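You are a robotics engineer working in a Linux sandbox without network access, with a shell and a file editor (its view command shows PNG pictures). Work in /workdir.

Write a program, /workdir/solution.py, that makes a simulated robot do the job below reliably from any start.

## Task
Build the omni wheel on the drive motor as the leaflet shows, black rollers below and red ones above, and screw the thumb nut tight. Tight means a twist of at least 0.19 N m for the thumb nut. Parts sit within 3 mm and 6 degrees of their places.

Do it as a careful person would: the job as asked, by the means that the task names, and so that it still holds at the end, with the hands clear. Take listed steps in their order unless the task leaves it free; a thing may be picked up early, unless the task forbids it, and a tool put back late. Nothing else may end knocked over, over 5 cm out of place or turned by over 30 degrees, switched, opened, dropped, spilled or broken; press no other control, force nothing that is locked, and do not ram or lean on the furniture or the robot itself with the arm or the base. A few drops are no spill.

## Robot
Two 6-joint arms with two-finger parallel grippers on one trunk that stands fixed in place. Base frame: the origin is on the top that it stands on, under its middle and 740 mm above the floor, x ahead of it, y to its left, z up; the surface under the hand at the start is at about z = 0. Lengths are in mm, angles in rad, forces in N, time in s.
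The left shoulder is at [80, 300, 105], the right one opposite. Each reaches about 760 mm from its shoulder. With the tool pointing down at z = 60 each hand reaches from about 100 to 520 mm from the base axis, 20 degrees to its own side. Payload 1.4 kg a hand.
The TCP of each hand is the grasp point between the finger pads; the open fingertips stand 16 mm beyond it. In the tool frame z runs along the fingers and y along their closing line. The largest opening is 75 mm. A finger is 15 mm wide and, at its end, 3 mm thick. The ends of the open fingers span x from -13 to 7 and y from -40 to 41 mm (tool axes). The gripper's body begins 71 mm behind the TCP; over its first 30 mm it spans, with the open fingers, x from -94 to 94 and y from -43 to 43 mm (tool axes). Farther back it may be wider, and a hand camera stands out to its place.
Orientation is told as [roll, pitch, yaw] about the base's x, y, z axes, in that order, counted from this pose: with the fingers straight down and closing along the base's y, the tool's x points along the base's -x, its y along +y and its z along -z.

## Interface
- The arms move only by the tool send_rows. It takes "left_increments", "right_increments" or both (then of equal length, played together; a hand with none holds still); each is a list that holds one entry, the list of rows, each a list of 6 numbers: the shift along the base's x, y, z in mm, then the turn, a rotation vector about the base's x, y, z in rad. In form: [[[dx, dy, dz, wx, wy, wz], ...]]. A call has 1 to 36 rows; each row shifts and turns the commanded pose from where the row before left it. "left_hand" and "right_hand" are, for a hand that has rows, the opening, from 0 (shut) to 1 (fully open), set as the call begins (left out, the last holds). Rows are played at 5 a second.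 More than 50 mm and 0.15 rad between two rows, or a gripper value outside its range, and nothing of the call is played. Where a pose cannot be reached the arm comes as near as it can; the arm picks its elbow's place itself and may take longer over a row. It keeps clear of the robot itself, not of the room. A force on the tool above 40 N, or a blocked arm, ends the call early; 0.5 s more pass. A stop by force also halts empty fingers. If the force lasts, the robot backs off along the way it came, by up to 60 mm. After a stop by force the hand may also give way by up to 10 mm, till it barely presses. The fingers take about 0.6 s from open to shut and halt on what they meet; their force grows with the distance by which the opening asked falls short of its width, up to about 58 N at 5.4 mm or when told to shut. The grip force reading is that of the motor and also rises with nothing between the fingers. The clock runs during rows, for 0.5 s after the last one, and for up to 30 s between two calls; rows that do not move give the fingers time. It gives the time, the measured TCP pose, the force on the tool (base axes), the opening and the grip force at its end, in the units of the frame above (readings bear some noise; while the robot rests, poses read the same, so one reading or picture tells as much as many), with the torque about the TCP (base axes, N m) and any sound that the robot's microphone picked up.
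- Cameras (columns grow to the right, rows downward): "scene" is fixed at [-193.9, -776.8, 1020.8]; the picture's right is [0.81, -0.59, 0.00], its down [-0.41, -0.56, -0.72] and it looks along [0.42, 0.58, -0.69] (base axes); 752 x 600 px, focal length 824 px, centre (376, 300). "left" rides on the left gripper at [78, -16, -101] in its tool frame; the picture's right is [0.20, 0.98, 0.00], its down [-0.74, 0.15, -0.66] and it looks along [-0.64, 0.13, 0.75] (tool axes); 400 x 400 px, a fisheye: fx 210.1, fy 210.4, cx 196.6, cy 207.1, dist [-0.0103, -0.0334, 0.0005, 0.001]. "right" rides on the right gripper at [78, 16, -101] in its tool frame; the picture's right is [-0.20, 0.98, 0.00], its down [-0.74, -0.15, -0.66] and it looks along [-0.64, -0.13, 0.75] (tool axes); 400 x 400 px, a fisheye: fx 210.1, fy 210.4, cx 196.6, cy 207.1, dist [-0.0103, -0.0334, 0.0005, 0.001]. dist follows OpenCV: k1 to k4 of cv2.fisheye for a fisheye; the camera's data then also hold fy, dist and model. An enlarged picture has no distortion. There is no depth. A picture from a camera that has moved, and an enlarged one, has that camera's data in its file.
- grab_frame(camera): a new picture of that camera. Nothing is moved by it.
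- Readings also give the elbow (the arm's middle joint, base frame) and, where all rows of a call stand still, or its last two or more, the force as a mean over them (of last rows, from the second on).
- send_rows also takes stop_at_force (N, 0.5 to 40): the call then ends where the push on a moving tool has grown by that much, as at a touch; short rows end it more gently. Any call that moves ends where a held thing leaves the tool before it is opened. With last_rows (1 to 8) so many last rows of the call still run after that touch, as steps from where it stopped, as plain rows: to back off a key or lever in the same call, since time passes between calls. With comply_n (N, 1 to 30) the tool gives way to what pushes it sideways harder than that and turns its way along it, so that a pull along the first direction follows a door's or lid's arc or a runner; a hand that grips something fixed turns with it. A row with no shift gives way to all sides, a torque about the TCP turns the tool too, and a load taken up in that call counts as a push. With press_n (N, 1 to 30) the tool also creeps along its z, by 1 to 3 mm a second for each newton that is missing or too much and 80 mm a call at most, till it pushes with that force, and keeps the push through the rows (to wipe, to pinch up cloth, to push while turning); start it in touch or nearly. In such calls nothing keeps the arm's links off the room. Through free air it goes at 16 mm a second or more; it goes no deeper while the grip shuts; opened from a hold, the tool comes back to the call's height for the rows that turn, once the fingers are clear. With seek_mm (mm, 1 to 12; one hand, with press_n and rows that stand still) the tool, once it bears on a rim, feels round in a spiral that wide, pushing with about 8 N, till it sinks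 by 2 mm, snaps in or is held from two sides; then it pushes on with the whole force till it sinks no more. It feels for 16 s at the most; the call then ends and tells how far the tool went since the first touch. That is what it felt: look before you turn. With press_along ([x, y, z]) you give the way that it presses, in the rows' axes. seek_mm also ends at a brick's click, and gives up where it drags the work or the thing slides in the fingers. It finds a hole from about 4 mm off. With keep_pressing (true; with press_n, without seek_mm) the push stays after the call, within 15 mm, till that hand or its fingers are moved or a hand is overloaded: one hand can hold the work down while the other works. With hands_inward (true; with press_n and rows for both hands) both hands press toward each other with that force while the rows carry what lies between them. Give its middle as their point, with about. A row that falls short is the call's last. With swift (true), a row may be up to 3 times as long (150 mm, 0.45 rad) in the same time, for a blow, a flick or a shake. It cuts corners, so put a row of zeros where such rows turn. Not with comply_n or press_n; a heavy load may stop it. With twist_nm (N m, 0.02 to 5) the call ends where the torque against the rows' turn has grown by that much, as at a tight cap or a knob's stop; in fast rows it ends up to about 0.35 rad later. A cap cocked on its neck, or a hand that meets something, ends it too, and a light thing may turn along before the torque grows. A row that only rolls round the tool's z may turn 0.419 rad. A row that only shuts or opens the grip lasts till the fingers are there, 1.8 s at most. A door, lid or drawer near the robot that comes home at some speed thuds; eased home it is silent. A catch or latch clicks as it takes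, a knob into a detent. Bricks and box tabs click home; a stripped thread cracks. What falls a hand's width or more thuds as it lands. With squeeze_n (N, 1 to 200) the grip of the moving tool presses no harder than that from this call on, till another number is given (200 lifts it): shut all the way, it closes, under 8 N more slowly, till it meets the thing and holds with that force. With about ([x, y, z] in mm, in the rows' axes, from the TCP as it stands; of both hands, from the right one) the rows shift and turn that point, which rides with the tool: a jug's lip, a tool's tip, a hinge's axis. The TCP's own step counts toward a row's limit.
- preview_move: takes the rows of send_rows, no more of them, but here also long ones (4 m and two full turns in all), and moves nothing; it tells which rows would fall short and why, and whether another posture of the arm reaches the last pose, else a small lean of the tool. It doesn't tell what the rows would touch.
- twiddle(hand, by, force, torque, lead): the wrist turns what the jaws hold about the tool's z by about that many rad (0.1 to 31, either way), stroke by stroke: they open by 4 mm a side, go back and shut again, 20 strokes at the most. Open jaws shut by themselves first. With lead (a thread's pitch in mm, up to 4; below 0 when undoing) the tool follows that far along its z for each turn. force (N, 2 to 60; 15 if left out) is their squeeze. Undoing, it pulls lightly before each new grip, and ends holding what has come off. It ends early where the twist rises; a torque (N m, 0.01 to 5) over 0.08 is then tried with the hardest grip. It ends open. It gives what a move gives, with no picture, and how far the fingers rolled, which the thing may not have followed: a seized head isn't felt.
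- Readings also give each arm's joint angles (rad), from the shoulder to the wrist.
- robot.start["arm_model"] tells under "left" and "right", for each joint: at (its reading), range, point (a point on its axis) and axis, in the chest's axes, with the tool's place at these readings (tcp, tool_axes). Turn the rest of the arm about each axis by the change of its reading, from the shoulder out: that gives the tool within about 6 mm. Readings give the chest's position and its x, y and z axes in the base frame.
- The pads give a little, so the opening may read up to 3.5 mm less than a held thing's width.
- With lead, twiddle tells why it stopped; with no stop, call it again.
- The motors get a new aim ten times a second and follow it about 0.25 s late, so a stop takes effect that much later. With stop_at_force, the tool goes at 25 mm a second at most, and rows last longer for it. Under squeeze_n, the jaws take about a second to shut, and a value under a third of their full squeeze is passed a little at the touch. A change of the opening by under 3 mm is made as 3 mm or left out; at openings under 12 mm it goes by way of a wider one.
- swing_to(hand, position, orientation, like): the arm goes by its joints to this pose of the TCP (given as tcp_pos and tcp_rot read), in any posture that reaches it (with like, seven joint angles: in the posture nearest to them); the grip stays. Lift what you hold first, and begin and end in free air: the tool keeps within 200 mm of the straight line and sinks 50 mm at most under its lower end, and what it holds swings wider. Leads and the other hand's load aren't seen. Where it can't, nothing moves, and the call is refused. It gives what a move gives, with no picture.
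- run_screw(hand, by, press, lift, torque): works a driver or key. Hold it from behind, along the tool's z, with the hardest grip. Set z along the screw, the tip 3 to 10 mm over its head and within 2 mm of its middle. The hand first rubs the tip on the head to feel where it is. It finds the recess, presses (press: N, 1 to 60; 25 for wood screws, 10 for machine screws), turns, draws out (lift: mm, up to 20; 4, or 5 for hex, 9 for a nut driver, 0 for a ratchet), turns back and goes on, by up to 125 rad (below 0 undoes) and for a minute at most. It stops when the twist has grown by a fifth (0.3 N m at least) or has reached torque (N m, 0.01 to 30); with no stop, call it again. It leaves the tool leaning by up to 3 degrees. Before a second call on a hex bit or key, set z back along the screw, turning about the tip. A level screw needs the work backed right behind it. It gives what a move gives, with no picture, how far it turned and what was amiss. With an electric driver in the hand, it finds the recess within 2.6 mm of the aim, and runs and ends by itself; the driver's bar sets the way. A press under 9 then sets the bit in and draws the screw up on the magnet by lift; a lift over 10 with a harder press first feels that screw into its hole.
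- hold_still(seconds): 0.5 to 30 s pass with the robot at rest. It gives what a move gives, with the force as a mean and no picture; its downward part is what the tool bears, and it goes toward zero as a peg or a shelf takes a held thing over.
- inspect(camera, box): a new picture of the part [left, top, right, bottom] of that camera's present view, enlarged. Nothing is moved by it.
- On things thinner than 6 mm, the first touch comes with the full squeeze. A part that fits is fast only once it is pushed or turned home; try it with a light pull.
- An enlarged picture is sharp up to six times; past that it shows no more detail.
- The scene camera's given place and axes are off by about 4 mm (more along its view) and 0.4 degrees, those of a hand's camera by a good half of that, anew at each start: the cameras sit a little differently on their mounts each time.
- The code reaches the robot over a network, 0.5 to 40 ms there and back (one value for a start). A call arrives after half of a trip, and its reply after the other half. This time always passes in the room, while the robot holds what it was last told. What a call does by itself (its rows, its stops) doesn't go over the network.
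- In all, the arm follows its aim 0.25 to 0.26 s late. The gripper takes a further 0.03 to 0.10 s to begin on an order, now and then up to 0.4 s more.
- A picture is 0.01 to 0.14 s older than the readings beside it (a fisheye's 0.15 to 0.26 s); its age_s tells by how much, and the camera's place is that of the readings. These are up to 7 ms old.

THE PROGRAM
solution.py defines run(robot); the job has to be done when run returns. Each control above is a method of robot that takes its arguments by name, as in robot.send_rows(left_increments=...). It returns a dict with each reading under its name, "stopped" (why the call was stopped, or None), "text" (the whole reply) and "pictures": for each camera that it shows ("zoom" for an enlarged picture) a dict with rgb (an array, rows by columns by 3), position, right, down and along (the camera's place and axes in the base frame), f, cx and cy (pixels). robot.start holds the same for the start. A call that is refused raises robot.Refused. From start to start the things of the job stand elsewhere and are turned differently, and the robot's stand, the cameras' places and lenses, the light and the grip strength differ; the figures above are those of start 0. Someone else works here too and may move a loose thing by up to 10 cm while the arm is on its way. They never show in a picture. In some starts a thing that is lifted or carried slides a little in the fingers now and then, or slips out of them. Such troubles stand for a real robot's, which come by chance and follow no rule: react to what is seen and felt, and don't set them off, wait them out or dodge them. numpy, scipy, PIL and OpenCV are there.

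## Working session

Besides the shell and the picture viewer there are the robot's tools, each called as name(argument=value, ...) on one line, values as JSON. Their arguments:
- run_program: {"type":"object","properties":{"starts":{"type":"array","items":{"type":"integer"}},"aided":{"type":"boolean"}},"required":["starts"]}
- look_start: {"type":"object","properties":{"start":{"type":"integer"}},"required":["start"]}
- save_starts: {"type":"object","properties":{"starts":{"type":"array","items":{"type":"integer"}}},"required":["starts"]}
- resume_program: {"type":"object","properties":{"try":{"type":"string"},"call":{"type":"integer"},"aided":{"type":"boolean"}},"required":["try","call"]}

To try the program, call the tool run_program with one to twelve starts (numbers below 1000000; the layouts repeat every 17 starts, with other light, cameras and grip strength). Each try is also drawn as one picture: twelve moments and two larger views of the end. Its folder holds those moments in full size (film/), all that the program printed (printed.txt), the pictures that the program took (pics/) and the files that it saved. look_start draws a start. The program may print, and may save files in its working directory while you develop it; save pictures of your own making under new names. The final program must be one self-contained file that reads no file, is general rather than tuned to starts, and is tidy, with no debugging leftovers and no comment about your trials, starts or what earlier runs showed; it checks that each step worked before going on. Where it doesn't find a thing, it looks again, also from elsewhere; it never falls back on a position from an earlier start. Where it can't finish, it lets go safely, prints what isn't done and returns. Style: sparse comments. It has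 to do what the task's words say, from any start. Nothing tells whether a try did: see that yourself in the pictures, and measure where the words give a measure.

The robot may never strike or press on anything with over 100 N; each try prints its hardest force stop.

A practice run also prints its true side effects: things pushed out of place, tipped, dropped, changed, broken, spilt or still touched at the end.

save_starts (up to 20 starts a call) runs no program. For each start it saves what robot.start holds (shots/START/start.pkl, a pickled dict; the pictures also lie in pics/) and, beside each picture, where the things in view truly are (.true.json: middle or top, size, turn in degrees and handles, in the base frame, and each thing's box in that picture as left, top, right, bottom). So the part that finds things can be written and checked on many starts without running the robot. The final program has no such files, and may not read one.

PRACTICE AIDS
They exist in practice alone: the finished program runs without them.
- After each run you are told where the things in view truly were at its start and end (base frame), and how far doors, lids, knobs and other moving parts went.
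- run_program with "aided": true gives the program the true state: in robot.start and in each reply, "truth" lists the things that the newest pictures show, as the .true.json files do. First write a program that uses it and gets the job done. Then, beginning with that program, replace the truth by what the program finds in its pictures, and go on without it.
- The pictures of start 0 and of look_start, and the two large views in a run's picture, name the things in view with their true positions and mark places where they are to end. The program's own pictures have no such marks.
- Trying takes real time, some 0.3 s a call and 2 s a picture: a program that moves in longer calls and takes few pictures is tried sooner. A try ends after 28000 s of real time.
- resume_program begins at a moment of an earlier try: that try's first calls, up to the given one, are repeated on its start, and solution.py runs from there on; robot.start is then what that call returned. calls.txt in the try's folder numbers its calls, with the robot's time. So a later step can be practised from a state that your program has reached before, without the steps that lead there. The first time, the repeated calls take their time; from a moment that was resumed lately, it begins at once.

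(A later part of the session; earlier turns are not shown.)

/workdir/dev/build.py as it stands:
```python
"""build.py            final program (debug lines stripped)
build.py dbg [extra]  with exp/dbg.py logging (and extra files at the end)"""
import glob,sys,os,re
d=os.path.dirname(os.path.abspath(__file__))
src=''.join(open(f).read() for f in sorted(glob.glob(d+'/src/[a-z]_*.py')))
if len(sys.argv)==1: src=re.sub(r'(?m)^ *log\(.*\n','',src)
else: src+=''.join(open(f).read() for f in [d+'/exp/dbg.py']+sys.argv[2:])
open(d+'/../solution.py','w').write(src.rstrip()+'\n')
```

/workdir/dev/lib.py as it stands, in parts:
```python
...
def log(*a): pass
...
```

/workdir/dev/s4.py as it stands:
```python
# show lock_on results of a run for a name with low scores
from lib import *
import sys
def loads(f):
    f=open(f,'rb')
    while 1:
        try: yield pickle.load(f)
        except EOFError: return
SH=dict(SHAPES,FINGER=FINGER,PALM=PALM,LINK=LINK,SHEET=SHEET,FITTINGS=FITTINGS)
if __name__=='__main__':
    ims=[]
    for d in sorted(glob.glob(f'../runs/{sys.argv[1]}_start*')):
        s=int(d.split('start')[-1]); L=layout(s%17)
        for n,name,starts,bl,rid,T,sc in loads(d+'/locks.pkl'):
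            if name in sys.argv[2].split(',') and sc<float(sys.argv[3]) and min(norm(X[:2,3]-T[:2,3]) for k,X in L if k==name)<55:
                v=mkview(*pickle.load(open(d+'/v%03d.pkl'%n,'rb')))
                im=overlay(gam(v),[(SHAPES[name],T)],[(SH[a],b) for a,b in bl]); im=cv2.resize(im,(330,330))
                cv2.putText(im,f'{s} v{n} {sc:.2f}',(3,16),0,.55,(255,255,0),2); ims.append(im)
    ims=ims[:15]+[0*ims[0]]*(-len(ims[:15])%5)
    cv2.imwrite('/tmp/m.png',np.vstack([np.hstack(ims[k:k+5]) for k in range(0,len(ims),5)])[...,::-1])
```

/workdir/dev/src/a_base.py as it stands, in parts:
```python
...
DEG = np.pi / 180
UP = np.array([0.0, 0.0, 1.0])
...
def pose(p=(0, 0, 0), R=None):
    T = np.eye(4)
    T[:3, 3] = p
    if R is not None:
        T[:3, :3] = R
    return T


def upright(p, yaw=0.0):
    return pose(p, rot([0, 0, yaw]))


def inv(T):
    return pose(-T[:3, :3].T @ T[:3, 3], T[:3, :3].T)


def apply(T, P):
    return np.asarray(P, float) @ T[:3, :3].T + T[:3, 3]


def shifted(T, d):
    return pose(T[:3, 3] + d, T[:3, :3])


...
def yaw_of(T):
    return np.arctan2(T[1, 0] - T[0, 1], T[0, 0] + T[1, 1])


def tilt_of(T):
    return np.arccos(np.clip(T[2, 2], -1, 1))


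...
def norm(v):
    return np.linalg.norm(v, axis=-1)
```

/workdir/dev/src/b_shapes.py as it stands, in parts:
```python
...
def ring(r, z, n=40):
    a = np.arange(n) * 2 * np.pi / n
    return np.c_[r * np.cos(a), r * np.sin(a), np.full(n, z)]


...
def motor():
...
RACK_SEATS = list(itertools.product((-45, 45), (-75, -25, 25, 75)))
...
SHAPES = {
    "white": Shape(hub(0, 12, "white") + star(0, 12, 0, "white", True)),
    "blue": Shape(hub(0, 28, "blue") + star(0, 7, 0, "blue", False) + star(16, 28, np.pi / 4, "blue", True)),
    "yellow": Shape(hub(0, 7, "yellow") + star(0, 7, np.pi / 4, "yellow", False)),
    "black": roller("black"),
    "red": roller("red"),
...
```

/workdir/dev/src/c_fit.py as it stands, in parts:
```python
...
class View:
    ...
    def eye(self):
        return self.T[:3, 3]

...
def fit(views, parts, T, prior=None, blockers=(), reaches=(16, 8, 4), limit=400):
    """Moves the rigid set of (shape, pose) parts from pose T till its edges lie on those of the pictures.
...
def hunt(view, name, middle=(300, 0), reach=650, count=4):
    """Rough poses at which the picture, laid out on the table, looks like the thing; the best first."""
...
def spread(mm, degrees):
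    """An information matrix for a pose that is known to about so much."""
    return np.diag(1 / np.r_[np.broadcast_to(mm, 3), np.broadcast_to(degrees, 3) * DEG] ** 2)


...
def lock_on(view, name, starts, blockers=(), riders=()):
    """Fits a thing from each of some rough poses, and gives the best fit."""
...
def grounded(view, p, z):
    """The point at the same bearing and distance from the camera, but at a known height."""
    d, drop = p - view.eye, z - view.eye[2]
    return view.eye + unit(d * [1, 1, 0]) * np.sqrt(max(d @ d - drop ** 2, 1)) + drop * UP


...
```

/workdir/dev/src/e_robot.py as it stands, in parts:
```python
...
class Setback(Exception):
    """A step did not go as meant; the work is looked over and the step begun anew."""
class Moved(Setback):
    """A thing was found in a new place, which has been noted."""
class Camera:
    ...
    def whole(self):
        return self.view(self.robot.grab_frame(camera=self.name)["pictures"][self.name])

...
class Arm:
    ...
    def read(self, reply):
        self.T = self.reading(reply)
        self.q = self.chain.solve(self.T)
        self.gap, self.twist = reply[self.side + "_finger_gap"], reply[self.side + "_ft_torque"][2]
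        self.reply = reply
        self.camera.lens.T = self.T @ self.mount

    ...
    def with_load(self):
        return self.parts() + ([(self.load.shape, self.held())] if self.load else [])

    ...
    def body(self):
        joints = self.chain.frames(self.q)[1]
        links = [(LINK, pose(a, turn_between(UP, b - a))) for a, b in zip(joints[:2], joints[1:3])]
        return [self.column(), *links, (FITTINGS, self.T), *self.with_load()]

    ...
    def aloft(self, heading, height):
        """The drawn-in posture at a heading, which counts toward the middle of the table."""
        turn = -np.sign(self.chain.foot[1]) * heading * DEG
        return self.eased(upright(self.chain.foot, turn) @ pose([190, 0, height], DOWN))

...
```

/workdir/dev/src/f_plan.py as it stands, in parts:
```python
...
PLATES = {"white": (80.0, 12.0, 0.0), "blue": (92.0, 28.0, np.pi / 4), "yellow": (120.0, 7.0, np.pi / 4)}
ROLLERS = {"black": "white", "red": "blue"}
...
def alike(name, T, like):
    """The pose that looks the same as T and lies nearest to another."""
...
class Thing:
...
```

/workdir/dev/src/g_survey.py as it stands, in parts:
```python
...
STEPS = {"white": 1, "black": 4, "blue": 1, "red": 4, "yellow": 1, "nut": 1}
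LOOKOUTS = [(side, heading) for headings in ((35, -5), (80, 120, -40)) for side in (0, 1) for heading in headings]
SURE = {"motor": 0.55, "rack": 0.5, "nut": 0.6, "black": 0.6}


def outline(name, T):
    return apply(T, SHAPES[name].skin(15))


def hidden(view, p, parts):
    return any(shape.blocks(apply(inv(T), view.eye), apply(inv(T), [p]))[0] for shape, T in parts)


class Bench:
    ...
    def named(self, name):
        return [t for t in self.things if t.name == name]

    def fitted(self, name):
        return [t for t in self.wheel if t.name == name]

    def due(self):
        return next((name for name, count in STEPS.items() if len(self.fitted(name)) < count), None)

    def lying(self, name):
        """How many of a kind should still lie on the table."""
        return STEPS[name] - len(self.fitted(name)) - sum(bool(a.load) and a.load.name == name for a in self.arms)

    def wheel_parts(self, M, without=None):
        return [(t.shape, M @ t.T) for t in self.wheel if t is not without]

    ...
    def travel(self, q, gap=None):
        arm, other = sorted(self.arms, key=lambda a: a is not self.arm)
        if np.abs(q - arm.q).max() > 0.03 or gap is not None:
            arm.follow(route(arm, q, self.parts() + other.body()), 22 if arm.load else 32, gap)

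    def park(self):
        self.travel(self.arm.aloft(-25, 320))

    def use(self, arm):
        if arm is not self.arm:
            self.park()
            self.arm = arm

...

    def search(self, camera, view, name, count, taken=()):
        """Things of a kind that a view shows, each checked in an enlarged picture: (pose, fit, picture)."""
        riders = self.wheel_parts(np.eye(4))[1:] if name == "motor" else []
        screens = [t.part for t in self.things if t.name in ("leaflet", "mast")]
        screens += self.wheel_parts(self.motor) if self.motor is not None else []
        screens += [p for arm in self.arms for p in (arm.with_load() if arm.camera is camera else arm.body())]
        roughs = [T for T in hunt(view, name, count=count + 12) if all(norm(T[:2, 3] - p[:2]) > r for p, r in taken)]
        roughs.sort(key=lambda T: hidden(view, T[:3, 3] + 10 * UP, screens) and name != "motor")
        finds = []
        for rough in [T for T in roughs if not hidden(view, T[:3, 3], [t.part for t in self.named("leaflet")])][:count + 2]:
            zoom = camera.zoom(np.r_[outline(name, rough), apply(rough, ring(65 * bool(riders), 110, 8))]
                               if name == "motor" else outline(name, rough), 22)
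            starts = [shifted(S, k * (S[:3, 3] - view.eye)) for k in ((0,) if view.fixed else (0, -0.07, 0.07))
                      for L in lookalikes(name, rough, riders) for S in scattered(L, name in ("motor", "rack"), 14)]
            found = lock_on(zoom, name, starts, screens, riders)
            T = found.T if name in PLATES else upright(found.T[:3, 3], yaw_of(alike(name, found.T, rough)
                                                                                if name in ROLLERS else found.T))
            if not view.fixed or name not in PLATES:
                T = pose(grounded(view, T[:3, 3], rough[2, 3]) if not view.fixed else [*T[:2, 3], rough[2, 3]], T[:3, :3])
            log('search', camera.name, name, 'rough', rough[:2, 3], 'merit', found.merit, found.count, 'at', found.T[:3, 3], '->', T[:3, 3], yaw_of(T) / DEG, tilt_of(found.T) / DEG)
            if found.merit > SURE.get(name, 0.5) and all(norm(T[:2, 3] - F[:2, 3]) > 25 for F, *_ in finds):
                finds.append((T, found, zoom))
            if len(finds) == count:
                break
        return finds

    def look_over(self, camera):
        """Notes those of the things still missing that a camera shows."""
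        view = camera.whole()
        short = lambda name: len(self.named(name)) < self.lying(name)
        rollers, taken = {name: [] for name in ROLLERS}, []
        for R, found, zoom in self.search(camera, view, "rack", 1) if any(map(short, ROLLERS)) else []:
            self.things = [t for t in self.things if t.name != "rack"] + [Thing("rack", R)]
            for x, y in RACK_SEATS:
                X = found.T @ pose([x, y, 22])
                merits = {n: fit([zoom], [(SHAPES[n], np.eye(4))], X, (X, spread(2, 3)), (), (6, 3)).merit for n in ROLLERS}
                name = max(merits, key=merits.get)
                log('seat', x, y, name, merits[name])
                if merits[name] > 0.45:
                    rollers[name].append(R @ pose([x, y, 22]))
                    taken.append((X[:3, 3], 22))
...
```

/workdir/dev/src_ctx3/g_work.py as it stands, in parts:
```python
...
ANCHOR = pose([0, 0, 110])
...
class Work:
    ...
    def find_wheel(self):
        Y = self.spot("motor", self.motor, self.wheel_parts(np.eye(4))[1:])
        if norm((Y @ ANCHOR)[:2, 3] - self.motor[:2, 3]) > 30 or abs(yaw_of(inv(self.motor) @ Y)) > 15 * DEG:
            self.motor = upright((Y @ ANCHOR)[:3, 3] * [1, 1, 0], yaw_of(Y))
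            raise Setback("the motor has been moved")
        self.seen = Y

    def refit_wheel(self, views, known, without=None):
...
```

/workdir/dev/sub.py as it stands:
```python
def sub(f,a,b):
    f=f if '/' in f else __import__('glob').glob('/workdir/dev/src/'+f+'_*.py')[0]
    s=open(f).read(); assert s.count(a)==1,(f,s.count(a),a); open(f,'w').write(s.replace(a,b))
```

View /tmp/m.png

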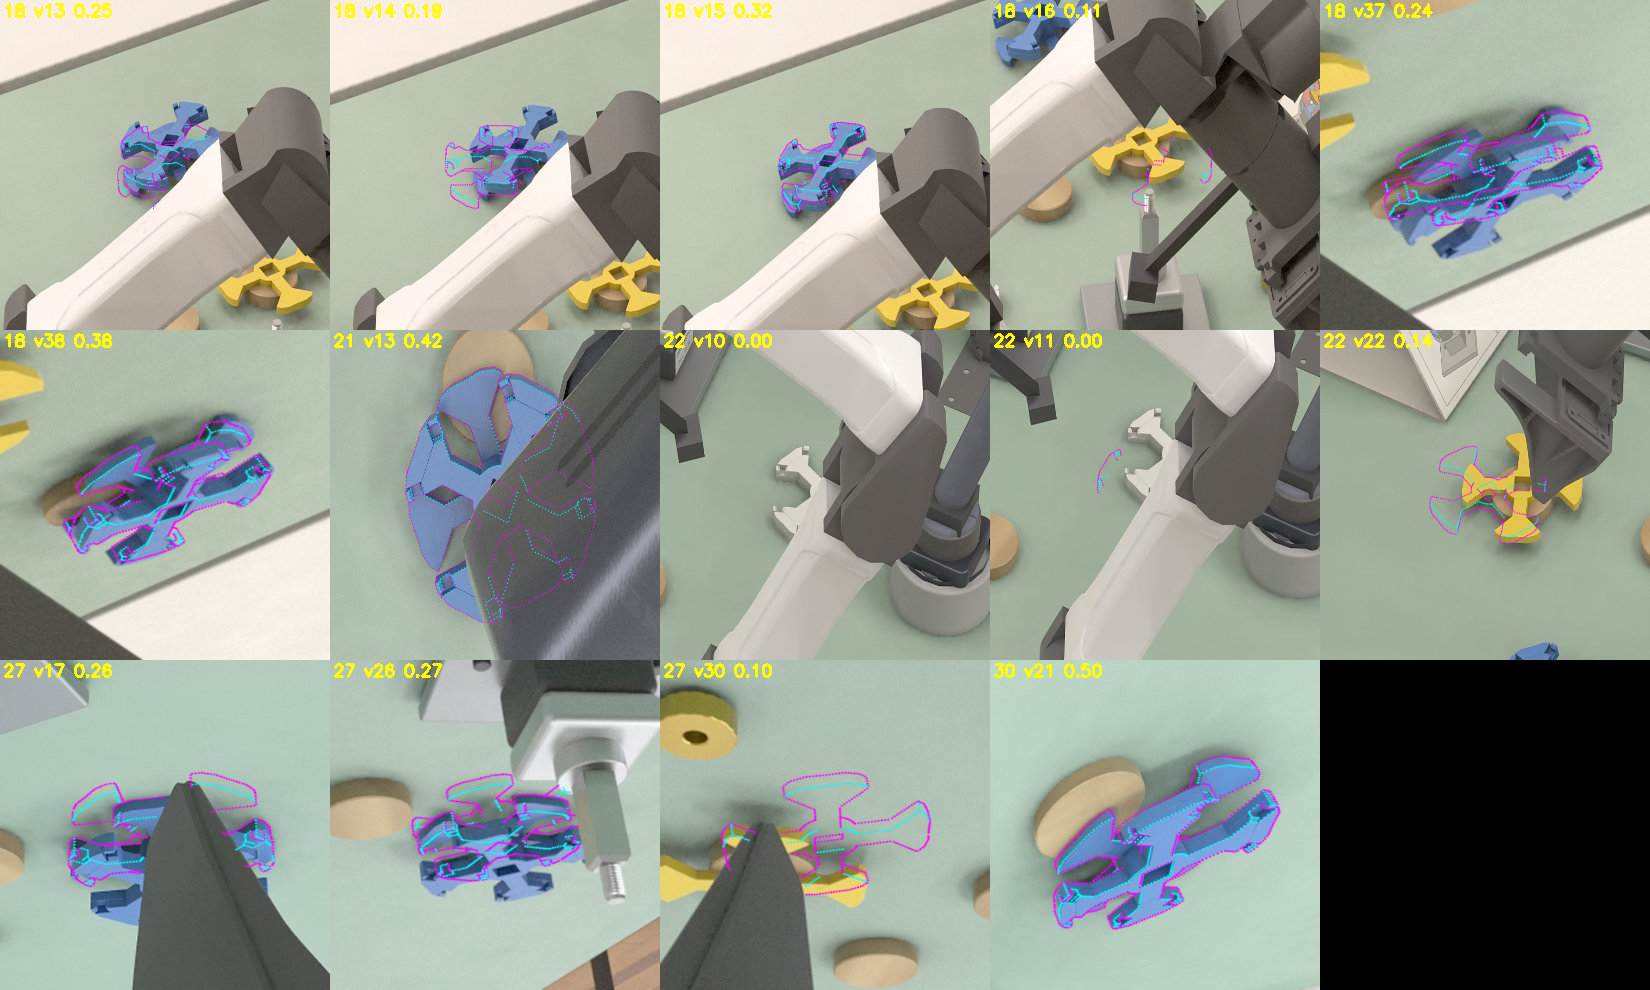

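```bash
cd /workdir/dev; cp -r src src_ctx4; python3 - <<'E'
s=open('src/g_survey.py').read()
a=s.index('    def search(self')
s=s[:a]+'''    def search(self, camera, view, name, count, taken=()):
        """The best finds of a kind in a view, each checked in an enlarged picture."""
        riders = self.wheel_parts(np.eye(4))[1:] if name == "motor" else []
        leaflet = [t.part for t in self.named("leaflet")]
        screens = leaflet + [t.part for t in self.named("mast")]
        screens += self.wheel_parts(self.motor) if self.motor is not None and name != "motor" else []
        screens += [p for arm in self.arms for p in (arm.with_load() if arm.camera is camera else arm.body())]
        roughs = [T for T in hunt(view, name, count=count + 12)
                  if all(norm(T[:2, 3] - p[:2]) > r for p, r in taken) and not hidden(view, T[:3, 3], leaflet)]
        roughs.sort(key=lambda T: hidden(view, T[:3, 3] + 10 * UP, screens) and name != "motor")
        finds = []
        for rough in roughs[:count + 2]:
            zoom = camera.zoom(np.r_[outline(name, rough), apply(rough, ring(65, 110, 8 * bool(riders)))], 22)
            starts = [shifted(S, k * (S[:3, 3] - view.eye)) for k in ((0,) if view.fixed else (0, -0.07, 0.07))
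                      for L in lookalikes(name, rough, riders) for S in scattered(L, name in ("motor", "rack"), 14)]
            found = lock_on(zoom, name, starts, screens, riders)
            T = alike(name, found.T, rough) if name in ROLLERS else found.T
            place = [*T[:2, 3], (T if name in PLATES else rough)[2, 3]]
            place = place if view.fixed else grounded(view, T[:3, 3], rough[2, 3])
            T = pose(place, T[:3, :3]) if name in PLATES else upright(place, yaw_of(T))
            merit = found.score * min(found.count / (100 if name in (*ROLLERS, "nut") else 280), 1)
            log('search', camera.name, name, 'rough', rough[:2, 3], 'merit', merit, found.count, 'at', found.T[:3, 3], '->', T[:3, 3], yaw_of(T) / DEG, tilt_of(found.T) / DEG)
            if merit > DOUBTFUL.get(name, SURE) and all(norm(T[:2, 3] - f.T[:2, 3]) > 25 or f.merit < merit for f in finds):
                finds = [f for f in finds if norm(T[:2, 3] - f.T[:2, 3]) > 25] + [Find(merit, T, found.T, zoom)]
            if sum(f.merit > SURE for f in finds) == count:
                break
        return sorted(finds, key=lambda f: -f.merit)[:count]

    def look_over(self, camera, doubts):
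        """Notes the things that a camera shows better than they have been seen so far."""
        def note(name, finds):
            doubt = self.lying(name) - len(finds) + SURE - min([f.merit for f in finds], default=0)
            if doubt < doubts[name]:
                doubts[name] = doubt
                self.things = [t for t in self.things if t.name != name] + [Thing(name, f.T) for f in finds]

        view, rollers, taken = camera.whole(), {name: [] for name in ROLLERS}, []
        for rack_ in self.search(camera, view, "rack", 1) if max(doubts[n] for n in ROLLERS) > 0 else []:
            for x, y in RACK_SEATS:
                X = rack_.seen @ pose([x, y, 22])
                merit, name = max((fit([rack_.view], [(SHAPES[n], np.eye(4))], X, (X, spread(2, 3)), (), (6, 3)).merit, n)
                                  for n in ROLLERS)
                log('seat', x, y, name, merit)
                if merit > 0.45:
                    rollers[name].append(Find(SURE + merit, rack_.T @ pose([x, y, 22]), X, view))
                    taken.append((X[:3, 3], 22))
            note("rack", [rack_] if taken else [])
        if doubts["motor"] > 0:
            for found in self.search(camera, view, "motor", 1, [(t.place, 110) for t in self.named("rack")]):
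                if SURE - found.merit < doubts["motor"]:
                    doubts["motor"], self.motor = SURE - found.merit, found.T
        for name in STEPS:
            if doubts[name] > 0:
                finds = rollers.get(name, [])
                if len(finds) < self.lying(name):
                    finds += self.search(camera, view, name, self.lying(name) - len(finds), taken * (name in ROLLERS))
                note(name, finds)

    def survey(self):
        """Finds the motor and the parts anew, by the scene camera and then from one lookout after another."""
        for self.arm in sorted(self.arms, key=lambda a: a is not self.arm):
            self.park()
        self.things, self.motor = self.named("mast") + self.named("leaflet"), None
        doubts = {name: 9.0 * bool(self.lying(name)) for name in STEPS} | {"motor": 9.0, "rack": 9.0}
        self.look_over(self.scene, doubts)
        for k, (side, heading) in enumerate(LOOKOUTS):
            log('doubts', {n: round(float(d), 2) for n, d in doubts.items()})
            wanted = ["motor", *STEPS] if k < 4 else [self.due() or "nut"]
            if self.motor is not None and max(doubts[name] for name in wanted) <= 0:
                break
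            self.use(self.arms[side])
            try:
                self.travel(self.arm.aloft(heading, 260), None if self.arm.load else 75)
            except Setback:
                continue
            self.look_over(self.arm.camera, doubts)
        if self.motor is None:
            raise Setback("the motor is not to be seen")
'''
s=s.replace('''SURE = {"motor": 0.55, "rack": 0.5, "nut": 0.6, "black": 0.6}
''','''SURE = 0.58
DOUBTFUL = {"motor": 0.45, "rack": 0.45, "white": 0.35, "blue": 0.3, "yellow": 0.3}

Find = collections.namedtuple("Find", "merit T seen view")
''')
s=s.replace('''        return STEPS[name] - len(self.fitted(name))''','''        return STEPS.get(name, 1) - len(self.fitted(name))''')
open('src/g_survey.py','w').write(s)
from sub import sub
sub('h','''        if norm((Y @ ANCHOR)[:2, 3] - self.motor[:2, 3]) > 30 or abs(yaw_of(inv(self.motor) @ Y)) > 15 * DEG:
            self.motor = upright((Y @ ANCHOR)[:3, 3] * [1, 1, 0], yaw_of(Y))
            raise Moved("the motor has been moved")
        self.seen = Y
''','''        before, self.motor, self.seen = self.motor, upright((Y @ ANCHOR)[:3, 3] * [1, 1, 0], yaw_of(Y)), Y
        if norm(self.motor[:3, 3] - before[:3, 3]) > 30 or abs(yaw_of(inv(before) @ Y)) > 15 * DEG:
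            raise Moved("the motor has been moved")
''')
E
python3 -c "
from lib import *
print(ring(65,110,0).shape)"; python3 build.py dbg
```

```text
(0, 3)
```

run_program(starts=[34,35,36,38,41,44,49,50], aided=true)

```text
start 34: the program ran to its end; ended at 889 s after 691 calls; force stops 0; side effects: none; picture: runs/018_start34/film.png
truly, at the start (base frame, mm): drive motor middle [306.0, -49.0, 72.0], turned -79.0 degrees; white star plate middle [257.0, 181.0, 20.0], turned -108.0 degrees; blue star plate middle [344.0, 416.0, 14.0], turned -60.0 degrees; yellow star plate middle [432.0, 213.0, 18.0], turned -110.0 degrees; black roller middle [356.0, -203.0, 22.0], turned -117.0 degrees; black roller middle [359.0, -306.0, 22.0], turned -117.0 degrees; black roller middle [445.0, -249.0, 22.0], turned -117.0 degrees; black roller middle [448.0, -352.0, 22.0], turned -117.0 degrees; red roller middle [315.0, -283.0, 22.0], turned -117.0 degrees; red roller middle [400.0, -226.0, 22.0], turned -117.0 degrees; red roller middle [403.0, -329.0, 22.0], turned -117.0 degrees; red roller middle [489.0, -272.0, 22.0], turned -117.0 degrees; thumb nut middle [477.0, 35.0, 8.0], turned -148.0 degrees; roller rack middle [402.0, -278.0, 13.0], turned -117.0 degrees; round block middle [397.0, 352.0, 7.0], turned -115.0 degrees; round block middle [432.0, 213.0, 7.0], turned -110.0 degrees
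truly, at the end (base frame, mm): drive motor middle [306.0, -50.0, 72.0], turned -79.0 degrees; white star plate middle [307.0, -49.0, 86.0], turned -80.0 degrees; blue star plate middle [306.0, -49.0, 106.0], turned -170.0 degrees; yellow star plate middle [307.0, -49.0, 124.0], turned -169.0 degrees; black roller middle [298.0, -4.0, 89.0], turned -170.0 degrees; black roller middle [315.0, -94.0, 89.0], turned -170.0 degrees; black roller middle [261.0, -57.0, 89.0], turned -80.0 degrees; black roller middle [352.0, -41.0, 89.0], turned -80.0 degrees; red roller middle [280.0, -87.0, 117.0], turned 145.0 degrees; red roller middle [269.0, -23.0, 117.0], turned -126.0 degrees; red roller middle [333.0, -12.0, 117.0], turned 146.0 degrees; red roller middle [344.0, -76.0, 117.0], turned -125.0 degrees; thumb nut middle [306.0, -50.0, 135.0], turned -145.0 degrees; round block middle [397.0, 352.0, 7.0], turned -115.0 degrees; round block middle [276.0, 196.0, 7.0], turned -116.0 degrees; roller rack middle [402.0, -277.0, 13.0], turned -118.0 degrees
Setback: stopped in row 5 (left hand): the held thing left the tool; the commanded pose is now the measured one
The wheel is built and the nut is tight.

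start 35: the program ran to its end; ended at 891 s after 692 calls; force stops 0; side effects: none; picture: runs/018_start35/film.png
truly, at the start (base frame, mm): drive motor middle [309.0, 23.0, 72.0], turned 68.0 degrees; white star plate middle [156.0, 171.0, 6.0], turned 179.0 degrees; blue star plate middle [428.0, 455.0, 26.0], turned 125.0 degrees; yellow star plate middle [431.0, 244.0, 18.0], turned -90.0 degrees; black roller middle [251.0, -147.0, 22.0], turned -98.0 degrees; black roller middle [289.0, -243.0, 22.0], turned -98.0 degrees; black roller middle [350.0, -160.0, 22.0], turned -98.0 degrees; black roller middle [388.0, -256.0, 22.0], turned -98.0 degrees; red roller middle [239.0, -236.0, 22.0], turned -98.0 degrees; red roller middle [301.0, -153.0, 22.0], turned -98.0 degrees; red roller middle [338.0, -249.0, 22.0], turned -98.0 degrees; red roller middle [400.0, -166.0, 22.0], turned -98.0 degrees; thumb nut middle [459.0, 20.0, 8.0], turned 80.0 degrees; round block middle [431.0, 244.0, 7.0], turned -90.0 degrees; round block middle [310.0, 240.0, 7.0], turned -90.0 degrees; roller rack middle [320.0, -201.0, 13.0], turned -98.0 degrees
truly, at the end (base frame, mm): drive motor middle [309.0, 23.0, 72.0], turned 68.0 degrees; white star plate middle [309.0, 23.0, 86.0], turned 158.0 degrees; blue star plate middle [309.0, 23.0, 106.0], turned -22.0 degrees; yellow star plate middle [309.0, 23.0, 124.0], turned 157.0 degrees; black roller middle [327.0, 65.0, 89.0], turned -22.0 degrees; black roller middle [292.0, -20.0, 89.0], turned 158.0 degrees; black roller middle [267.0, 39.0, 89.0], turned -112.0 degrees; black roller middle [352.0, 5.0, 89.0], turned 68.0 degrees; red roller middle [352.0, 41.0, 117.0], turned -67.0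 degrees; red roller middle [267.0, 5.0, 117.0], turned -67.0 degrees; red roller middle [327.0, -19.0, 117.0], turned 23.0 degrees; red roller middle [291.0, 65.0, 117.0], turned -157.0 degrees; thumb nut middle [309.0, 23.0, 135.0], turned 164.0 degrees; round block middle [310.0, 240.0, 7.0], turned -90.0 degrees; roller rack middle [320.0, -201.0, 13.0], turned -97.0 degrees; round block middle [468.0, 447.0, 7.0], turned -61.0 degrees
Setback: the white has been moved
Setback: the hand does not get to the black
Setback: the hand does not get to the red
The wheel is built and the nut is tight.

start 36: the program ran to its end; ended at 802 s after 665 calls; force stops 0; side effects: none; picture: runs/018_start36/film.png
truly, at the start (base frame, mm): drive motor middle [232.0, 80.0, 72.0], turned -13.0 degrees; white star plate middle [219.0, 259.0, 18.0], turned 18.0 degrees; blue star plate middle [225.0, 534.0, 14.0], turned -135.0 degrees; yellow star plate middle [375.0, 350.0, 18.0], turned -82.0 degrees; black roller middle [186.0, -119.0, 22.0], turned -86.0 degrees; black roller middle [243.0, -205.0, 22.0], turned -86.0 degrees; black roller middle [286.0, -111.0, 22.0], turned -86.0 degrees; black roller middle [343.0, -197.0, 22.0], turned -86.0 degrees; red roller middle [193.0, -209.0, 22.0], turned -86.0 degrees; red roller middle [236.0, -115.0, 22.0], turned -86.0 degrees; red roller middle [293.0, -201.0, 22.0], turned -86.0 degrees; red roller middle [336.0, -108.0, 22.0], turned -86.0 degrees; thumb nut middle [349.0, 90.0, 8.0], turned 15.0 degrees; round block middle [375.0, 350.0, 7.0], turned -82.0 degrees; round block middle [241.0, 291.0, 7.0], turned -87.0 degrees; roller rack middle [265.0, -158.0, 13.0], turned -86.0 degrees
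truly, at the end (base frame, mm): drive motor middle [232.0, 80.0, 72.0], turned -13.0 degrees; white star plate middle [232.0, 80.0, 86.0], turned -13.0 degrees; blue star plate middle [232.0, 80.0, 106.0], turned 77.0 degrees; yellow star plate middle [233.0, 80.0, 124.0], turned 167.0 degrees; black roller middle [222.0, 36.0, 89.0], turned -13.0 degrees; black roller middle [277.0, 71.0, 89.0], turned -103.0 degrees; black roller middle [188.0, 91.0, 89.0], turned -103.0 degrees; black roller middle [242.0, 126.0, 89.0], turned -13.0 degrees; red roller middle [193.0, 56.0, 117.0], turned -58.0 degrees; red roller middle [257.0, 41.0, 117.0], turned 32.0 degrees; red roller middle [271.0, 105.0, 117.0], turned -58.0 degrees; red roller middle [208.0, 119.0, 117.0], turned 32.0 degrees; thumb nut middle [232.0, 80.0, 135.0], turned 102.0 degrees; round block middle [242.0, 292.0, 7.0], turned -87.0 degrees; round block middle [310.0, 493.0, 7.0], turned -53.0 degrees; round block middle [380.0, 347.0, 7.0], turned -81.0 degrees
The wheel is built and the nut is tight.

start 38: the program ran to its end; ended at 1105 s after 752 calls; force stops 0; side effects: none; picture: runs/018_start38/film.png
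truly, at the start (base frame, mm): drive motor middle [318.0, 1.0, 72.0], turned 115.0 degrees; white star plate middle [183.0, -111.0, 6.0], turned 69.0 degrees; blue star plate middle [-150.0, 103.0, 24.0], turned 131.0 degrees; yellow star plate middle [173.0, 175.0, 18.0], turned -59.0 degrees; black roller middle [332.0, -287.0, 22.0], turned -20.0 degrees; black roller middle [434.0, -270.0, 22.0], turned -20.0 degrees; black roller middle [366.0, -193.0, 22.0], turned -20.0 degrees; black roller middle [468.0, -176.0, 22.0], turned -20.0 degrees; red roller middle [417.0, -317.0, 22.0], turned -20.0 degrees; red roller middle [349.0, -240.0, 22.0], turned -20.0 degrees; red roller middle [451.0, -223.0, 22.0], turned -20.0 degrees; red roller middle [383.0, -146.0, 22.0], turned -20.0 degrees; thumb nut middle [471.0, -55.0, 8.0], turned 11.0 degrees; wheel leaflet middle [404.0, 284.0, 133.0], turned -44.0 degrees; roller rack middle [400.0, -231.0, 13.0], turned -20.0 degrees; round block middle [173.0, 175.0, 7.0], turned -59.0 degrees
truly, at the end (base frame, mm): drive motor middle [318.0, 1.0, 72.0], turned 115.0 degrees; white star plate middle [318.0, 1.0, 86.0], turned -64.0 degrees; blue star plate middle [318.0, 1.0, 106.0], turned -153.0 degrees; yellow star plate middle [318.0, 1.0, 124.0], turned -63.0 degrees; black roller middle [338.0, -40.0, 89.0], turned 27.0 degrees; black roller middle [277.0, -20.0, 89.0], turned 116.0 degrees; red roller middle [333.0, 44.0, 117.0], turned -18.0 degrees; red roller middle [275.0, 15.0, 117.0], turned 72.0 degrees; red roller middle [362.0, -13.0, 117.0], turned 72.0 degrees; red roller middle [305.0, -43.0, 117.0], turned -18.0 degrees; thumb nut middle [208.0, 23.0, 8.0], turned 48.0 degrees; wheel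 leaflet middle [404.0, 284.0, 133.0], turned -44.0 degrees; round block middle [173.0, 176.0, 7.0], turned -59.0 degrees; roller rack middle [400.0, -233.0, 13.0], turned -20.0 degrees; round block middle [49.0, 106.0, 7.0], turned -45.0 degrees
Setback: the white has been moved
Setback: the motor has been moved
Setback: no blue part is in sight and in reach
Setback: the blue has been moved
Setback: the red has been moved
Setback: the motor has been moved
Setback: the hand does not get to the nut
Setback: the hand does not get to the nut
Setback: the nut has been moved
Setback: the motor is not where it was
Setback: the nut has been moved
Setback: the motor is not where it was
Setback: the motor is not where it was
Setback: the motor is not where it was
Not done: the nut is not tight; parts not fitted: 1 nut

start 41: the program ran to its end; ended at 888 s after 713 calls; force stops 0; side effects: none; picture: runs/018_start41/film.png
truly, at the start (base frame, mm): drive motor middle [322.0, 116.0, 72.0], turned 7.0 degrees; white star plate middle [399.0, 451.0, 6.0], turned 131.0 degrees; blue star plate middle [200.0, 374.0, 14.0], turned -81.0 degrees; yellow star plate middle [464.0, 264.0, 18.0], turned -93.0 degrees; black roller middle [310.0, -141.0, 22.0], turned -117.0 degrees; black roller middle [314.0, -244.0, 22.0], turned -117.0 degrees; black roller middle [400.0, -186.0, 22.0], turned -117.0 degrees; black roller middle [404.0, -289.0, 22.0], turned -117.0 degrees; red roller middle [270.0, -221.0, 22.0], turned -117.0 degrees; red roller middle [355.0, -163.0, 22.0], turned -117.0 degrees; red roller middle [359.0, -266.0, 22.0], turned -117.0 degrees; red roller middle [444.0, -208.0, 22.0], turned -117.0 degrees; thumb nut middle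 [467.0, 36.0, 8.0], turned -155.0 degrees; round block middle [464.0, 264.0, 7.0], turned -93.0 degrees; roller rack middle [357.0, -215.0, 13.0], turned -117.0 degrees; round block middle [300.0, 390.0, 7.0], turned -90.0 degrees
truly, at the end (base frame, mm): drive motor middle [322.0, 116.0, 72.0], turned 7.0 degrees; white star plate middle [322.0, 116.0, 86.0], turned 97.0 degrees; blue star plate middle [321.0, 116.0, 106.0], turned -83.0 degrees; yellow star plate middle [321.0, 116.0, 124.0], turned -172.0 degrees; black roller middle [367.0, 122.0, 89.0], turned -83.0 degrees; black roller middle [327.0, 70.0, 89.0], turned -173.0 degrees; black roller middle [316.0, 162.0, 89.0], turned -173.0 degrees; black roller middle [276.0, 110.0, 89.0], turned -83.0 degrees; red roller middle [349.0, 152.0, 117.0], turned -37.0 degrees; red roller middle [357.0, 88.0, 117.0], turned 53.0 degrees; red roller middle [285.0, 143.0, 117.0], turned -127.0 degrees; red roller middle [293.0, 79.0, 117.0], turned -37.0 degrees; thumb nut middle [322.0, 116.0, 135.0], turned -45.0 degrees; round block middle [300.0, 390.0, 7.0], turned -90.0 degrees; round block middle [260.0, 240.0, 7.0], turned -90.0 degrees; roller rack middle [355.0, -213.0, 13.0], turned -117.0 degrees
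Setback: the white has been moved
Setback: the hand does not get to the nut
The wheel is built and the nut is tight.

start 44: the program ran to its end; ended at 239 s after 151 calls; force stops 0; side effects: none; picture: runs/018_start44/film.png
truly, at the start (base frame, mm): drive motor middle [481.0, 47.0, 72.0], turned 103.0 degrees; white star plate middle [413.0, -182.0, 6.0], turned -49.0 degrees; blue star plate middle [694.0, 124.0, 14.0], turned 43.0 degrees; yellow star plate middle [666.0, -149.0, 18.0], turned -172.0 degrees; black roller middle [231.0, -28.0, 22.0], turned -166.0 degrees; black roller middle [155.0, -99.0, 22.0], turned -166.0 degrees; black roller middle [255.0, -125.0, 22.0], turned -166.0 degrees; black roller middle [180.0, -196.0, 22.0], turned -166.0 degrees; red roller middle [143.0, -50.0, 22.0], turned -166.0 degrees; red roller middle [243.0, -77.0, 22.0], turned -166.0 degrees; red roller middle [167.0, -147.0, 22.0], turned -166.0 degrees; red roller middle [267.0, -174.0, 22.0], turned -166.0 degrees; thumb nut middle [536.0, -201.0, 8.0], turned -72.0 degrees; wheel leaflet middle [439.0, -389.0, 133.0], turned 179.0 degrees; roller rack middle [205.0, -112.0, 13.0], turned -166.0 degrees; round block middle [666.0, -149.0, 7.0], turned -172.0 degrees
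truly, at the end (base frame, mm): drive motor middle [481.0, 47.0, 72.0], turned 103.0 degrees; white star plate middle [245.0, 91.0, 6.0], turned 12.0 degrees; blue star plate middle [694.0, 124.0, 14.0], turned 43.0 degrees; yellow star plate middle [666.0, -149.0, 18.0], turned -172.0 degrees; black roller middle [231.0, -28.0, 22.0], turned -166.0 degrees; black roller middle [155.0, -99.0, 22.0], turned -166.0 degrees; black roller middle [255.0, -125.0, 22.0], turned -166.0 degrees; black roller middle [180.0, -196.0, 22.0], turned -166.0 degrees; red roller middle [143.0, -50.0, 22.0], turned -166.0 degrees; red roller middle [243.0, -77.0, 22.0], turned -166.0 degrees; red roller middle [167.0, -147.0, 22.0], turned -166.0 degrees; red roller middle [267.0, -174.0, 22.0], turned -166.0 degrees; thumb nut middle [536.0, -201.0, 8.0], turned -72.0 degrees; wheel leaflet middle [439.0, -389.0, 133.0], turned 179.0 degrees; roller rack middle [205.0, -112.0, 13.0], turned -166.0 degrees
Setback: the white needs another hold
Setback: the white is out of sight
Setback: the white is out of sight
Setback: the white is out of sight
Setback: the white is out of sight
Setback: the white is out of sight
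Setback: the white is out of sight
Setback: the white is out of sight
Not done: the nut is not tight; parts not fitted: 1 white, 4 black, 1 blue, 4 red, 1 yellow, 1 nut

start 49: the program ran to its end; ended at 2274 s after 1909 calls; force stops 0; side effects: none; picture: runs/018_start49/film.png
truly, at the start (base frame, mm): drive motor middle [456.0, -13.0, 72.0], turned 49.0 degrees; white star plate middle [143.0, 29.0, 6.0], turned -11.0 degrees; blue star plate middle [420.0, 429.0, 23.0], turned 174.0 degrees; yellow star plate middle [452.0, 205.0, 18.0], turned -81.0 degrees; black roller middle [392.0, -170.0, 22.0], turned -97.0 degrees; black roller middle [431.0, -266.0, 22.0], turned -97.0 degrees; black roller middle [492.0, -182.0, 22.0], turned -97.0 degrees; black roller middle [531.0, -278.0, 22.0], turned -97.0 degrees; red roller middle [382.0, -260.0, 22.0], turned -97.0 degrees; red roller middle [442.0, -176.0, 22.0], turned -97.0 degrees; red roller middle [481.0, -272.0, 22.0], turned -97.0 degrees; red roller middle [541.0, -188.0, 22.0], turned -97.0 degrees; thumb nut middle [278.0, 35.0, 8.0], turned -143.0 degrees; round block middle [310.0, 240.0, 7.0], turned -90.0 degrees; round block middle [452.0, 205.0, 7.0], turned -81.0 degrees; roller rack middle [462.0, -224.0, 13.0], turned -97.0 degrees
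truly, at the end (base frame, mm): drive motor middle [453.0, -16.0, 72.0], turned 67.0 degrees; white star plate middle [453.0, -16.0, 86.0], turned -22.0 degrees; blue star plate middle [453.0, -16.0, 106.0], turned -21.0 degrees; yellow star plate middle [453.0, -16.0, 124.0], turned 160.0 degrees; black roller middle [411.0, 1.0, 89.0], turned -112.0 degrees; black roller middle [496.0, -33.0, 89.0], turned -112.0 degrees; black roller middle [470.0, 26.0, 89.0], turned -22.0 degrees; black roller middle [436.0, -58.0, 89.0], turned 158.0 degrees; red roller middle [495.0, 3.0, 117.0], turned 114.0 degrees; red roller middle [434.0, 26.0, 117.0], turned -156.0 degrees; red roller middle [473.0, -58.0, 117.0], turned -156.0 degrees; red roller middle [412.0, -35.0, 117.0], turned -66.0 degrees; thumb nut middle [453.0, -16.0, 139.0], turned 117.0 degrees; round block middle [364.0, 428.0, 7.0], turned -98.0 degrees; round block middle [310.0, 240.0, 7.0], turned -90.0 degrees; round block middle [452.0, 205.0, 7.0], turned -81.0 degrees
Setback: the white has been moved
Setback: the black has been moved
Setback: the black has been moved
Setback: the black has been moved
Setback: the black needs another hold
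Setback: the black has been moved
Setback: the black does not get over its seat
Setback: the black has been moved
Setback: the black has been moved
Setback: the blue needs another hold
Setback: the blue has been moved
Setback: the blue has been moved
Setback: the red is not where it was
Setback: the red needs another hold
Setback: the red roller does not go in
Setback: the red needs another hold
Setback: the red has been moved
Setback: the red roller does not go in
Setback: the motor has been moved
Setback: the nut is out of sight
Setback: the motor has been moved
Setback: the nut is out of sight
Setback: the motor has been moved
Setback: the nut is out of sight
Setback: the nut is out of sight
Setback: the nut is out of sight
Setback: the motor has been moved
Not done: the nut is not tight; parts not fitted: none

start 50: the program ran to its end; ended at 1072 s after 873 calls; force stops 0; side effects: none; picture: runs/018_start50/film.png
truly, at the start (base frame, mm): drive motor middle [348.0, 52.0, 72.0], turned 153.0 degrees; white star plate middle [186.0, 137.0, 6.0], turned -90.0 degrees; blue star plate middle [205.0, 422.0, 23.0], turned -33.0 degrees; yellow star plate middle [442.0, 227.0, 18.0], turned -83.0 degrees; black roller middle [280.0, -142.0, 22.0], turned -77.0 degrees; black roller middle [349.0, -218.0, 22.0], turned -77.0 degrees; black roller middle [378.0, -120.0, 22.0], turned -77.0 degrees; black roller middle [446.0, -196.0, 22.0], turned -77.0 degrees; red roller middle [300.0, -229.0, 22.0], turned -77.0 degrees; red roller middle [329.0, -131.0, 22.0], turned -77.0 degrees; red roller middle [398.0, -207.0, 22.0], turned -77.0 degrees; red roller middle [426.0, -108.0, 22.0], turned -77.0 degrees; thumb nut middle [577.0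, -188.0, 8.0], turned -140.0 degrees; round block middle [442.0, 227.0, 7.0], turned -83.0 degrees; round block middle [310.0, 240.0, 7.0], turned -90.0 degrees; roller rack middle [364.0, -169.0, 13.0], turned -77.0 degrees
truly, at the end (base frame, mm): drive motor middle [348.0, 52.0, 72.0], turned 153.0 degrees; white star plate middle [348.0, 52.0, 86.0], turned -119.0 degrees; blue star plate middle [348.0, 52.0, 106.0], turned -120.0 degrees; yellow star plate middle [348.0, 52.0, 124.0], turned 150.0 degrees; black roller middle [388.0, 29.0, 89.0], turned -120.0 degrees; black roller middle [371.0, 92.0, 89.0], turned -30.0 degrees; black roller middle [325.0, 12.0, 89.0], turned 150.0 degrees; black roller middle [308.0, 74.0, 89.0], turned 60.0 degrees; red roller middle [392.0, 63.0, 117.0], turned -75.0 degrees; red roller middle [359.0, 7.0, 117.0], turned 14.0 degrees; red roller middle [336.0, 97.0, 117.0], turned 15.0 degrees; red roller middle [303.0, 41.0, 117.0], turned 104.0 degrees; thumb nut middle [348.0, 52.0, 135.0], turned -17.0 degrees; round block middle [254.0, 390.0, 7.0], turned -96.0 degrees; round block middle [310.0, 240.0, 7.0], turned -90.0 degrees; roller rack middle [364.0, -169.0, 13.0], turned -77.0 degrees
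Setback: stopped in row 7 (left hand): the held thing left the tool; the commanded pose is now the measured one
Setback: stopped in row 6 (left hand): the held thing left the tool; the commanded pose is now the measured one
Setback: the nut does not go on the shaft
Setback: the nut does not go home
The wheel is built and the nut is tight.
```

```bash
cd /workdir/runs; for s in 34 35 36 41 50; do echo "== $s"; grep -E "^(SWEEP|twist|nut )" 018_start$s/log.txt | tail -22 | cut -c1-110; done
```

```text
== 34
twist 0.12 [  2.9   6.4 -10.3   5.6   8.2   8.1]
twist 0.11 [ 3.   5.8 -9.3  4.6  8.1  8.1]
twist 0.12 [  3.3   7.3 -11.6   7.8   7.6   3.1]
twist 0.10 [  3.7  11.3 -17.6  12.4   8.1  -0.5]
twist 0.10 [  5.3  16.5 -26.   19.6  11.4  -1. ]
nut at [ -0.2   1.3 128.1] 0.64 yaw 101.92
twist 0.11 [  4.4   9.3 -24.6  18.4  19.3   5.4]
twist 0.13 [  3.1  10.3 -27.3  20.2  16.5   6.5]
twist 0.18 [  2.6  11.5 -30.1  21.7  14.4   5.7]
twist 0.11 [  2.4   9.4 -27.   17.6  12.8   1.8]
twist 0.09 [  3.    9.5 -27.6  18.   13.7   3.3]
twist 0.12 [  3.8  10.7 -30.3  20.1  14.2   1.7]
twist 0.14 [  3.4   9.3 -28.6  18.   12.   -0.2]
twist 0.14 [  4.1  13.3 -35.6  24.3  13.6   3.4]
twist 0.14 [  4.    6.  -24.4  13.6  12.6   3.5]
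twist 0.26 [  5.4   7.5 -27.8  18.   18.7  12.3]
twist 0.28 [  4.7   7.8 -27.1  17.6  16.    9.4]
twist 0.08 [  4.7   8.4 -25.8  16.   10.3  -0.8]
twist 0.13 [  5.    2.9 -17.7   8.3  11.    2.4]
twist 0.40 [  7.1   3.9 -19.2   7.9  21.9  29.3]
twist 0.90 [  4.9   0.5 -13.1  -1.5  27.2  71.3]
nut ends [  1.    0.2 128.2] 0.66 yaw 101.67
== 35
nut at [  0.3  -0.2 131. ] 0.61 yaw -115.09
nut at [  0.8  -0.3 130.9] 0.59 yaw -115.09
nut at [  0.8  -0.3 130.3] 0.59 yaw -115.02
nut at [  0.7  -0.5 129.8] 0.60 yaw -115.08
nut at [  0.4  -0.2 128.9] 0.61 yaw -114.90
nut at [  1.   -0.4 129. ] 0.62 yaw -114.97
nut at [  0.7  -0.6 128.4] 0.61 yaw -115.02
twist 0.13 [-0.8  2.5 -9.   8.8 -2.9 17.6]
twist 0.11 [ -0.4   6.6 -14.3  12.4  -2.1  13.4]
twist 0.10 [  0.4   8.3 -16.3  14.8   0.6  16.2]
twist 0.08 [ 1.1  1.4 -5.9  3.4  1.5  7.7]
twist 0.14 [  1.7   8.2 -16.1  12.9   5.2  13.5]
twist 0.16 [  2.   11.4 -20.1  16.    7.8  15.5]
twist 0.13 [  2.2   7.9 -14.1   9.6   9.1  11.8]
twist 0.11 [  4.1  10.2 -16.9  11.5  14.1  16.1]
twist 0.13 [  1.6   7.7 -12.2   5.9  12.1   8.9]
twist 0.19 [  1.1   8.9 -13.6   6.4  14.4  17.7]
twist 0.24 [  2.8   8.4 -13.    4.9  16.1  22.7]
twist 0.29 [  2.7  10.7 -17.4   7.7  20.9  32.9]
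twist 0.37 [  2.   11.7 -18.9   7.6  20.4  36.7]
twist 0.44 [  4.2   7.8 -12.7   0.1  23.8  46.6]
nut ends [ -0.3  -1.1 128.9] 0.67 yaw -114.92
== 36
twist 0.12 [ 15.5   8.7 -10.8   9.7  15.7   9.2]
twist 0.10 [ 16.    8.8 -10.9   8.9  17.1  11.3]
twist 0.14 [ 17.5   7.6 -10.4   6.9  19.5  10.5]
twist 0.05 [ 17.3   8.6 -11.4   7.3  19.8  14.7]
twist 0.09 [ 16.6   7.7 -10.2   6.4  17.8   9.7]
twist 0.11 [17.7  7.3 -9.7  5.9 19.5  9.4]
twist 0.12 [17.3  6.8 -8.5  3.2 16.9  8.8]
twist 0.11 [16.8  6.1 -7.9  1.9 16.7 11. ]
twist 0.07 [16.5  5.7 -7.4 -0.7 17.3 17.6]
twist 0.12 [13.9  5.2 -6.9  1.8 12.3  3.5]
nut at [  0.4   0.3 128.1] 0.58 yaw 166.21
twist 0.10 [ 19.3   6.  -10.7  15.4  12.8  11.6]
twist 0.10 [ 17.8   6.9 -11.6  16.2  10.5  10.7]
twist 0.06 [ 15.7   8.8 -13.4  17.9   7.7   8.4]
twist 0.10 [ 14.6   7.6 -12.7  17.5   6.3   9.6]
twist 0.12 [ 15.1   9.  -14.2  19.6   9.6  17.8]
twist 0.23 [ 14.2   8.5 -12.2  18.3  11.3  24.2]
twist 0.31 [ 11.8   9.4 -13.1  19.1  10.2  28.3]
twist 0.40 [ 13.   10.1 -14.8  20.3  15.3  39.9]
twist 0.40 [ 11.5  10.6 -15.7  20.5  14.7  42.6]
twist 0.90 [  9.7   9.9 -15.1  20.6  21.6  88.7]
nut ends [  1.4  -0.1 128.6] 0.71 yaw 166.02
== 41
twist 0.13 [  2.8  -0.3   0.1 -19.8   3.9   7.8]
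twist 0.15 [  2.1  -0.8   0.8 -21.4   2.2   9.3]
twist 0.14 [  2.1  -0.5  -0.9 -20.9   0.9   5.4]
twist 0.13 [  2.8  -2.2   1.1 -22.5   0.9   5.3]
twist 0.11 [  3.3  -1.7   0.8 -23.3   0.5   6.9]
twist 0.10 [  2.9  -1.8   0.6 -24.6  -1.3   8.7]
twist 0.08 [  3.1  -4.2   3.6 -27.   -2.7   9.1]
twist 0.13 [  3.   -4.7   4.4 -28.7  -3.9  10.3]
nut at [ -0.1   0.2 127.9] 0.59 yaw -175.02
twist 0.12 [ 2.8 -2.4  1.5 -2.4 -8.1  4.4]
twist 0.15 [ 1.3 -3.1  2.6 -3.7 -9.   7.2]
twist 0.10 [ 0.8 -3.1  1.7 -3.3 -7.3  7.3]
twist 0.10 [-0.8 -3.6  3.5 -6.1 -8.9 -1. ]
twist 0.09 [-1.7 -1.5  0.9 -4.  -8.3  4.6]
twist 0.13 [-1.4 -0.9 -0.  -5.1 -6.6  9.1]
twist 0.20 [-3.1 -0.3 -0.8 -5.4 -7.7 12.5]
twist 0.25 [-2.9  0.1 -1.5 -5.2 -3.4 21.9]
twist 0.18 [-2.8  1.5 -4.  -6.4 -3.9 15. ]
twist 0.32 [ -3.9  -0.1  -2.3 -10.2  -0.5  26.9]
twist 0.38 [ -3.6   0.7  -3.7 -10.5   2.9  36.2]
twist 0.45 [ -2.7   0.2  -2.3 -12.7   6.5  46. ]
nut ends [  0.9  -0.4 128.7] 0.67 yaw -175.18
== 50
twist 0.12 [ -1.8   2.9   5.5  -7.3 -11.1  17.4]
twist 0.13 [ -3.9   0.8   9.   -9.8 -18.6  13.5]
twist 0.14 [ -0.2   6.9  -0.7  -0.  -11.7  17.3]
twist 0.15 [ -1.4   8.1  -2.7   3.9 -18.    6.7]
twist 0.11 [ -2.3   3.6   3.4  -2.2 -19.   15.5]
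twist 0.15 [ -1.3   6.   -0.5   3.6 -18.6  10.2]
twist 0.14 [ -3.1   1.4   6.1  -2.6 -22.5  17.4]
twist 0.13 [  0.1   2.2   3.7  -0.3 -16.2  20.7]
twist 0.15 [ -1.6   2.1   3.8   1.2 -19.9  15.4]
twist 0.11 [ -2.5   3.2   1.6   5.2 -22.5  12. ]
nut at [ -0.2  -0.9 128.2] 0.59 yaw -26.13
twist 0.11 [-1.2 -5.1  8.9 -3.5  0.6  5.5]
twist 0.16 [-0.6 -1.4  4.2  1.9  2.1 11.8]
twist 0.15 [-2.6 -2.9  7.5 -2.3 -5.1  0.4]
twist 0.13 [ 0.3 -4.  10.6 -4.   1.7  8.9]
twist 0.13 [-1.2 -4.8 12.6 -8.2 -2.8  3.2]
twist 0.28 [-2.6 -3.8 12.  -7.  -6.9  6.1]
twist 0.28 [-1.5  0.6  5.7  0.4 -3.  21.1]
twist 0.28 [-1.1  1.5  4.9  1.8 -2.7 25.1]
twist 0.38 [-1.  -0.7  9.1 -4.2 -3.6 23.4]
twist 0.44 [-0.4 -1.2  9.9 -2.9 -0.8 32.1]
nut ends [ -0.9  -0.1 127.9] 0.59 yaw -25.51
```

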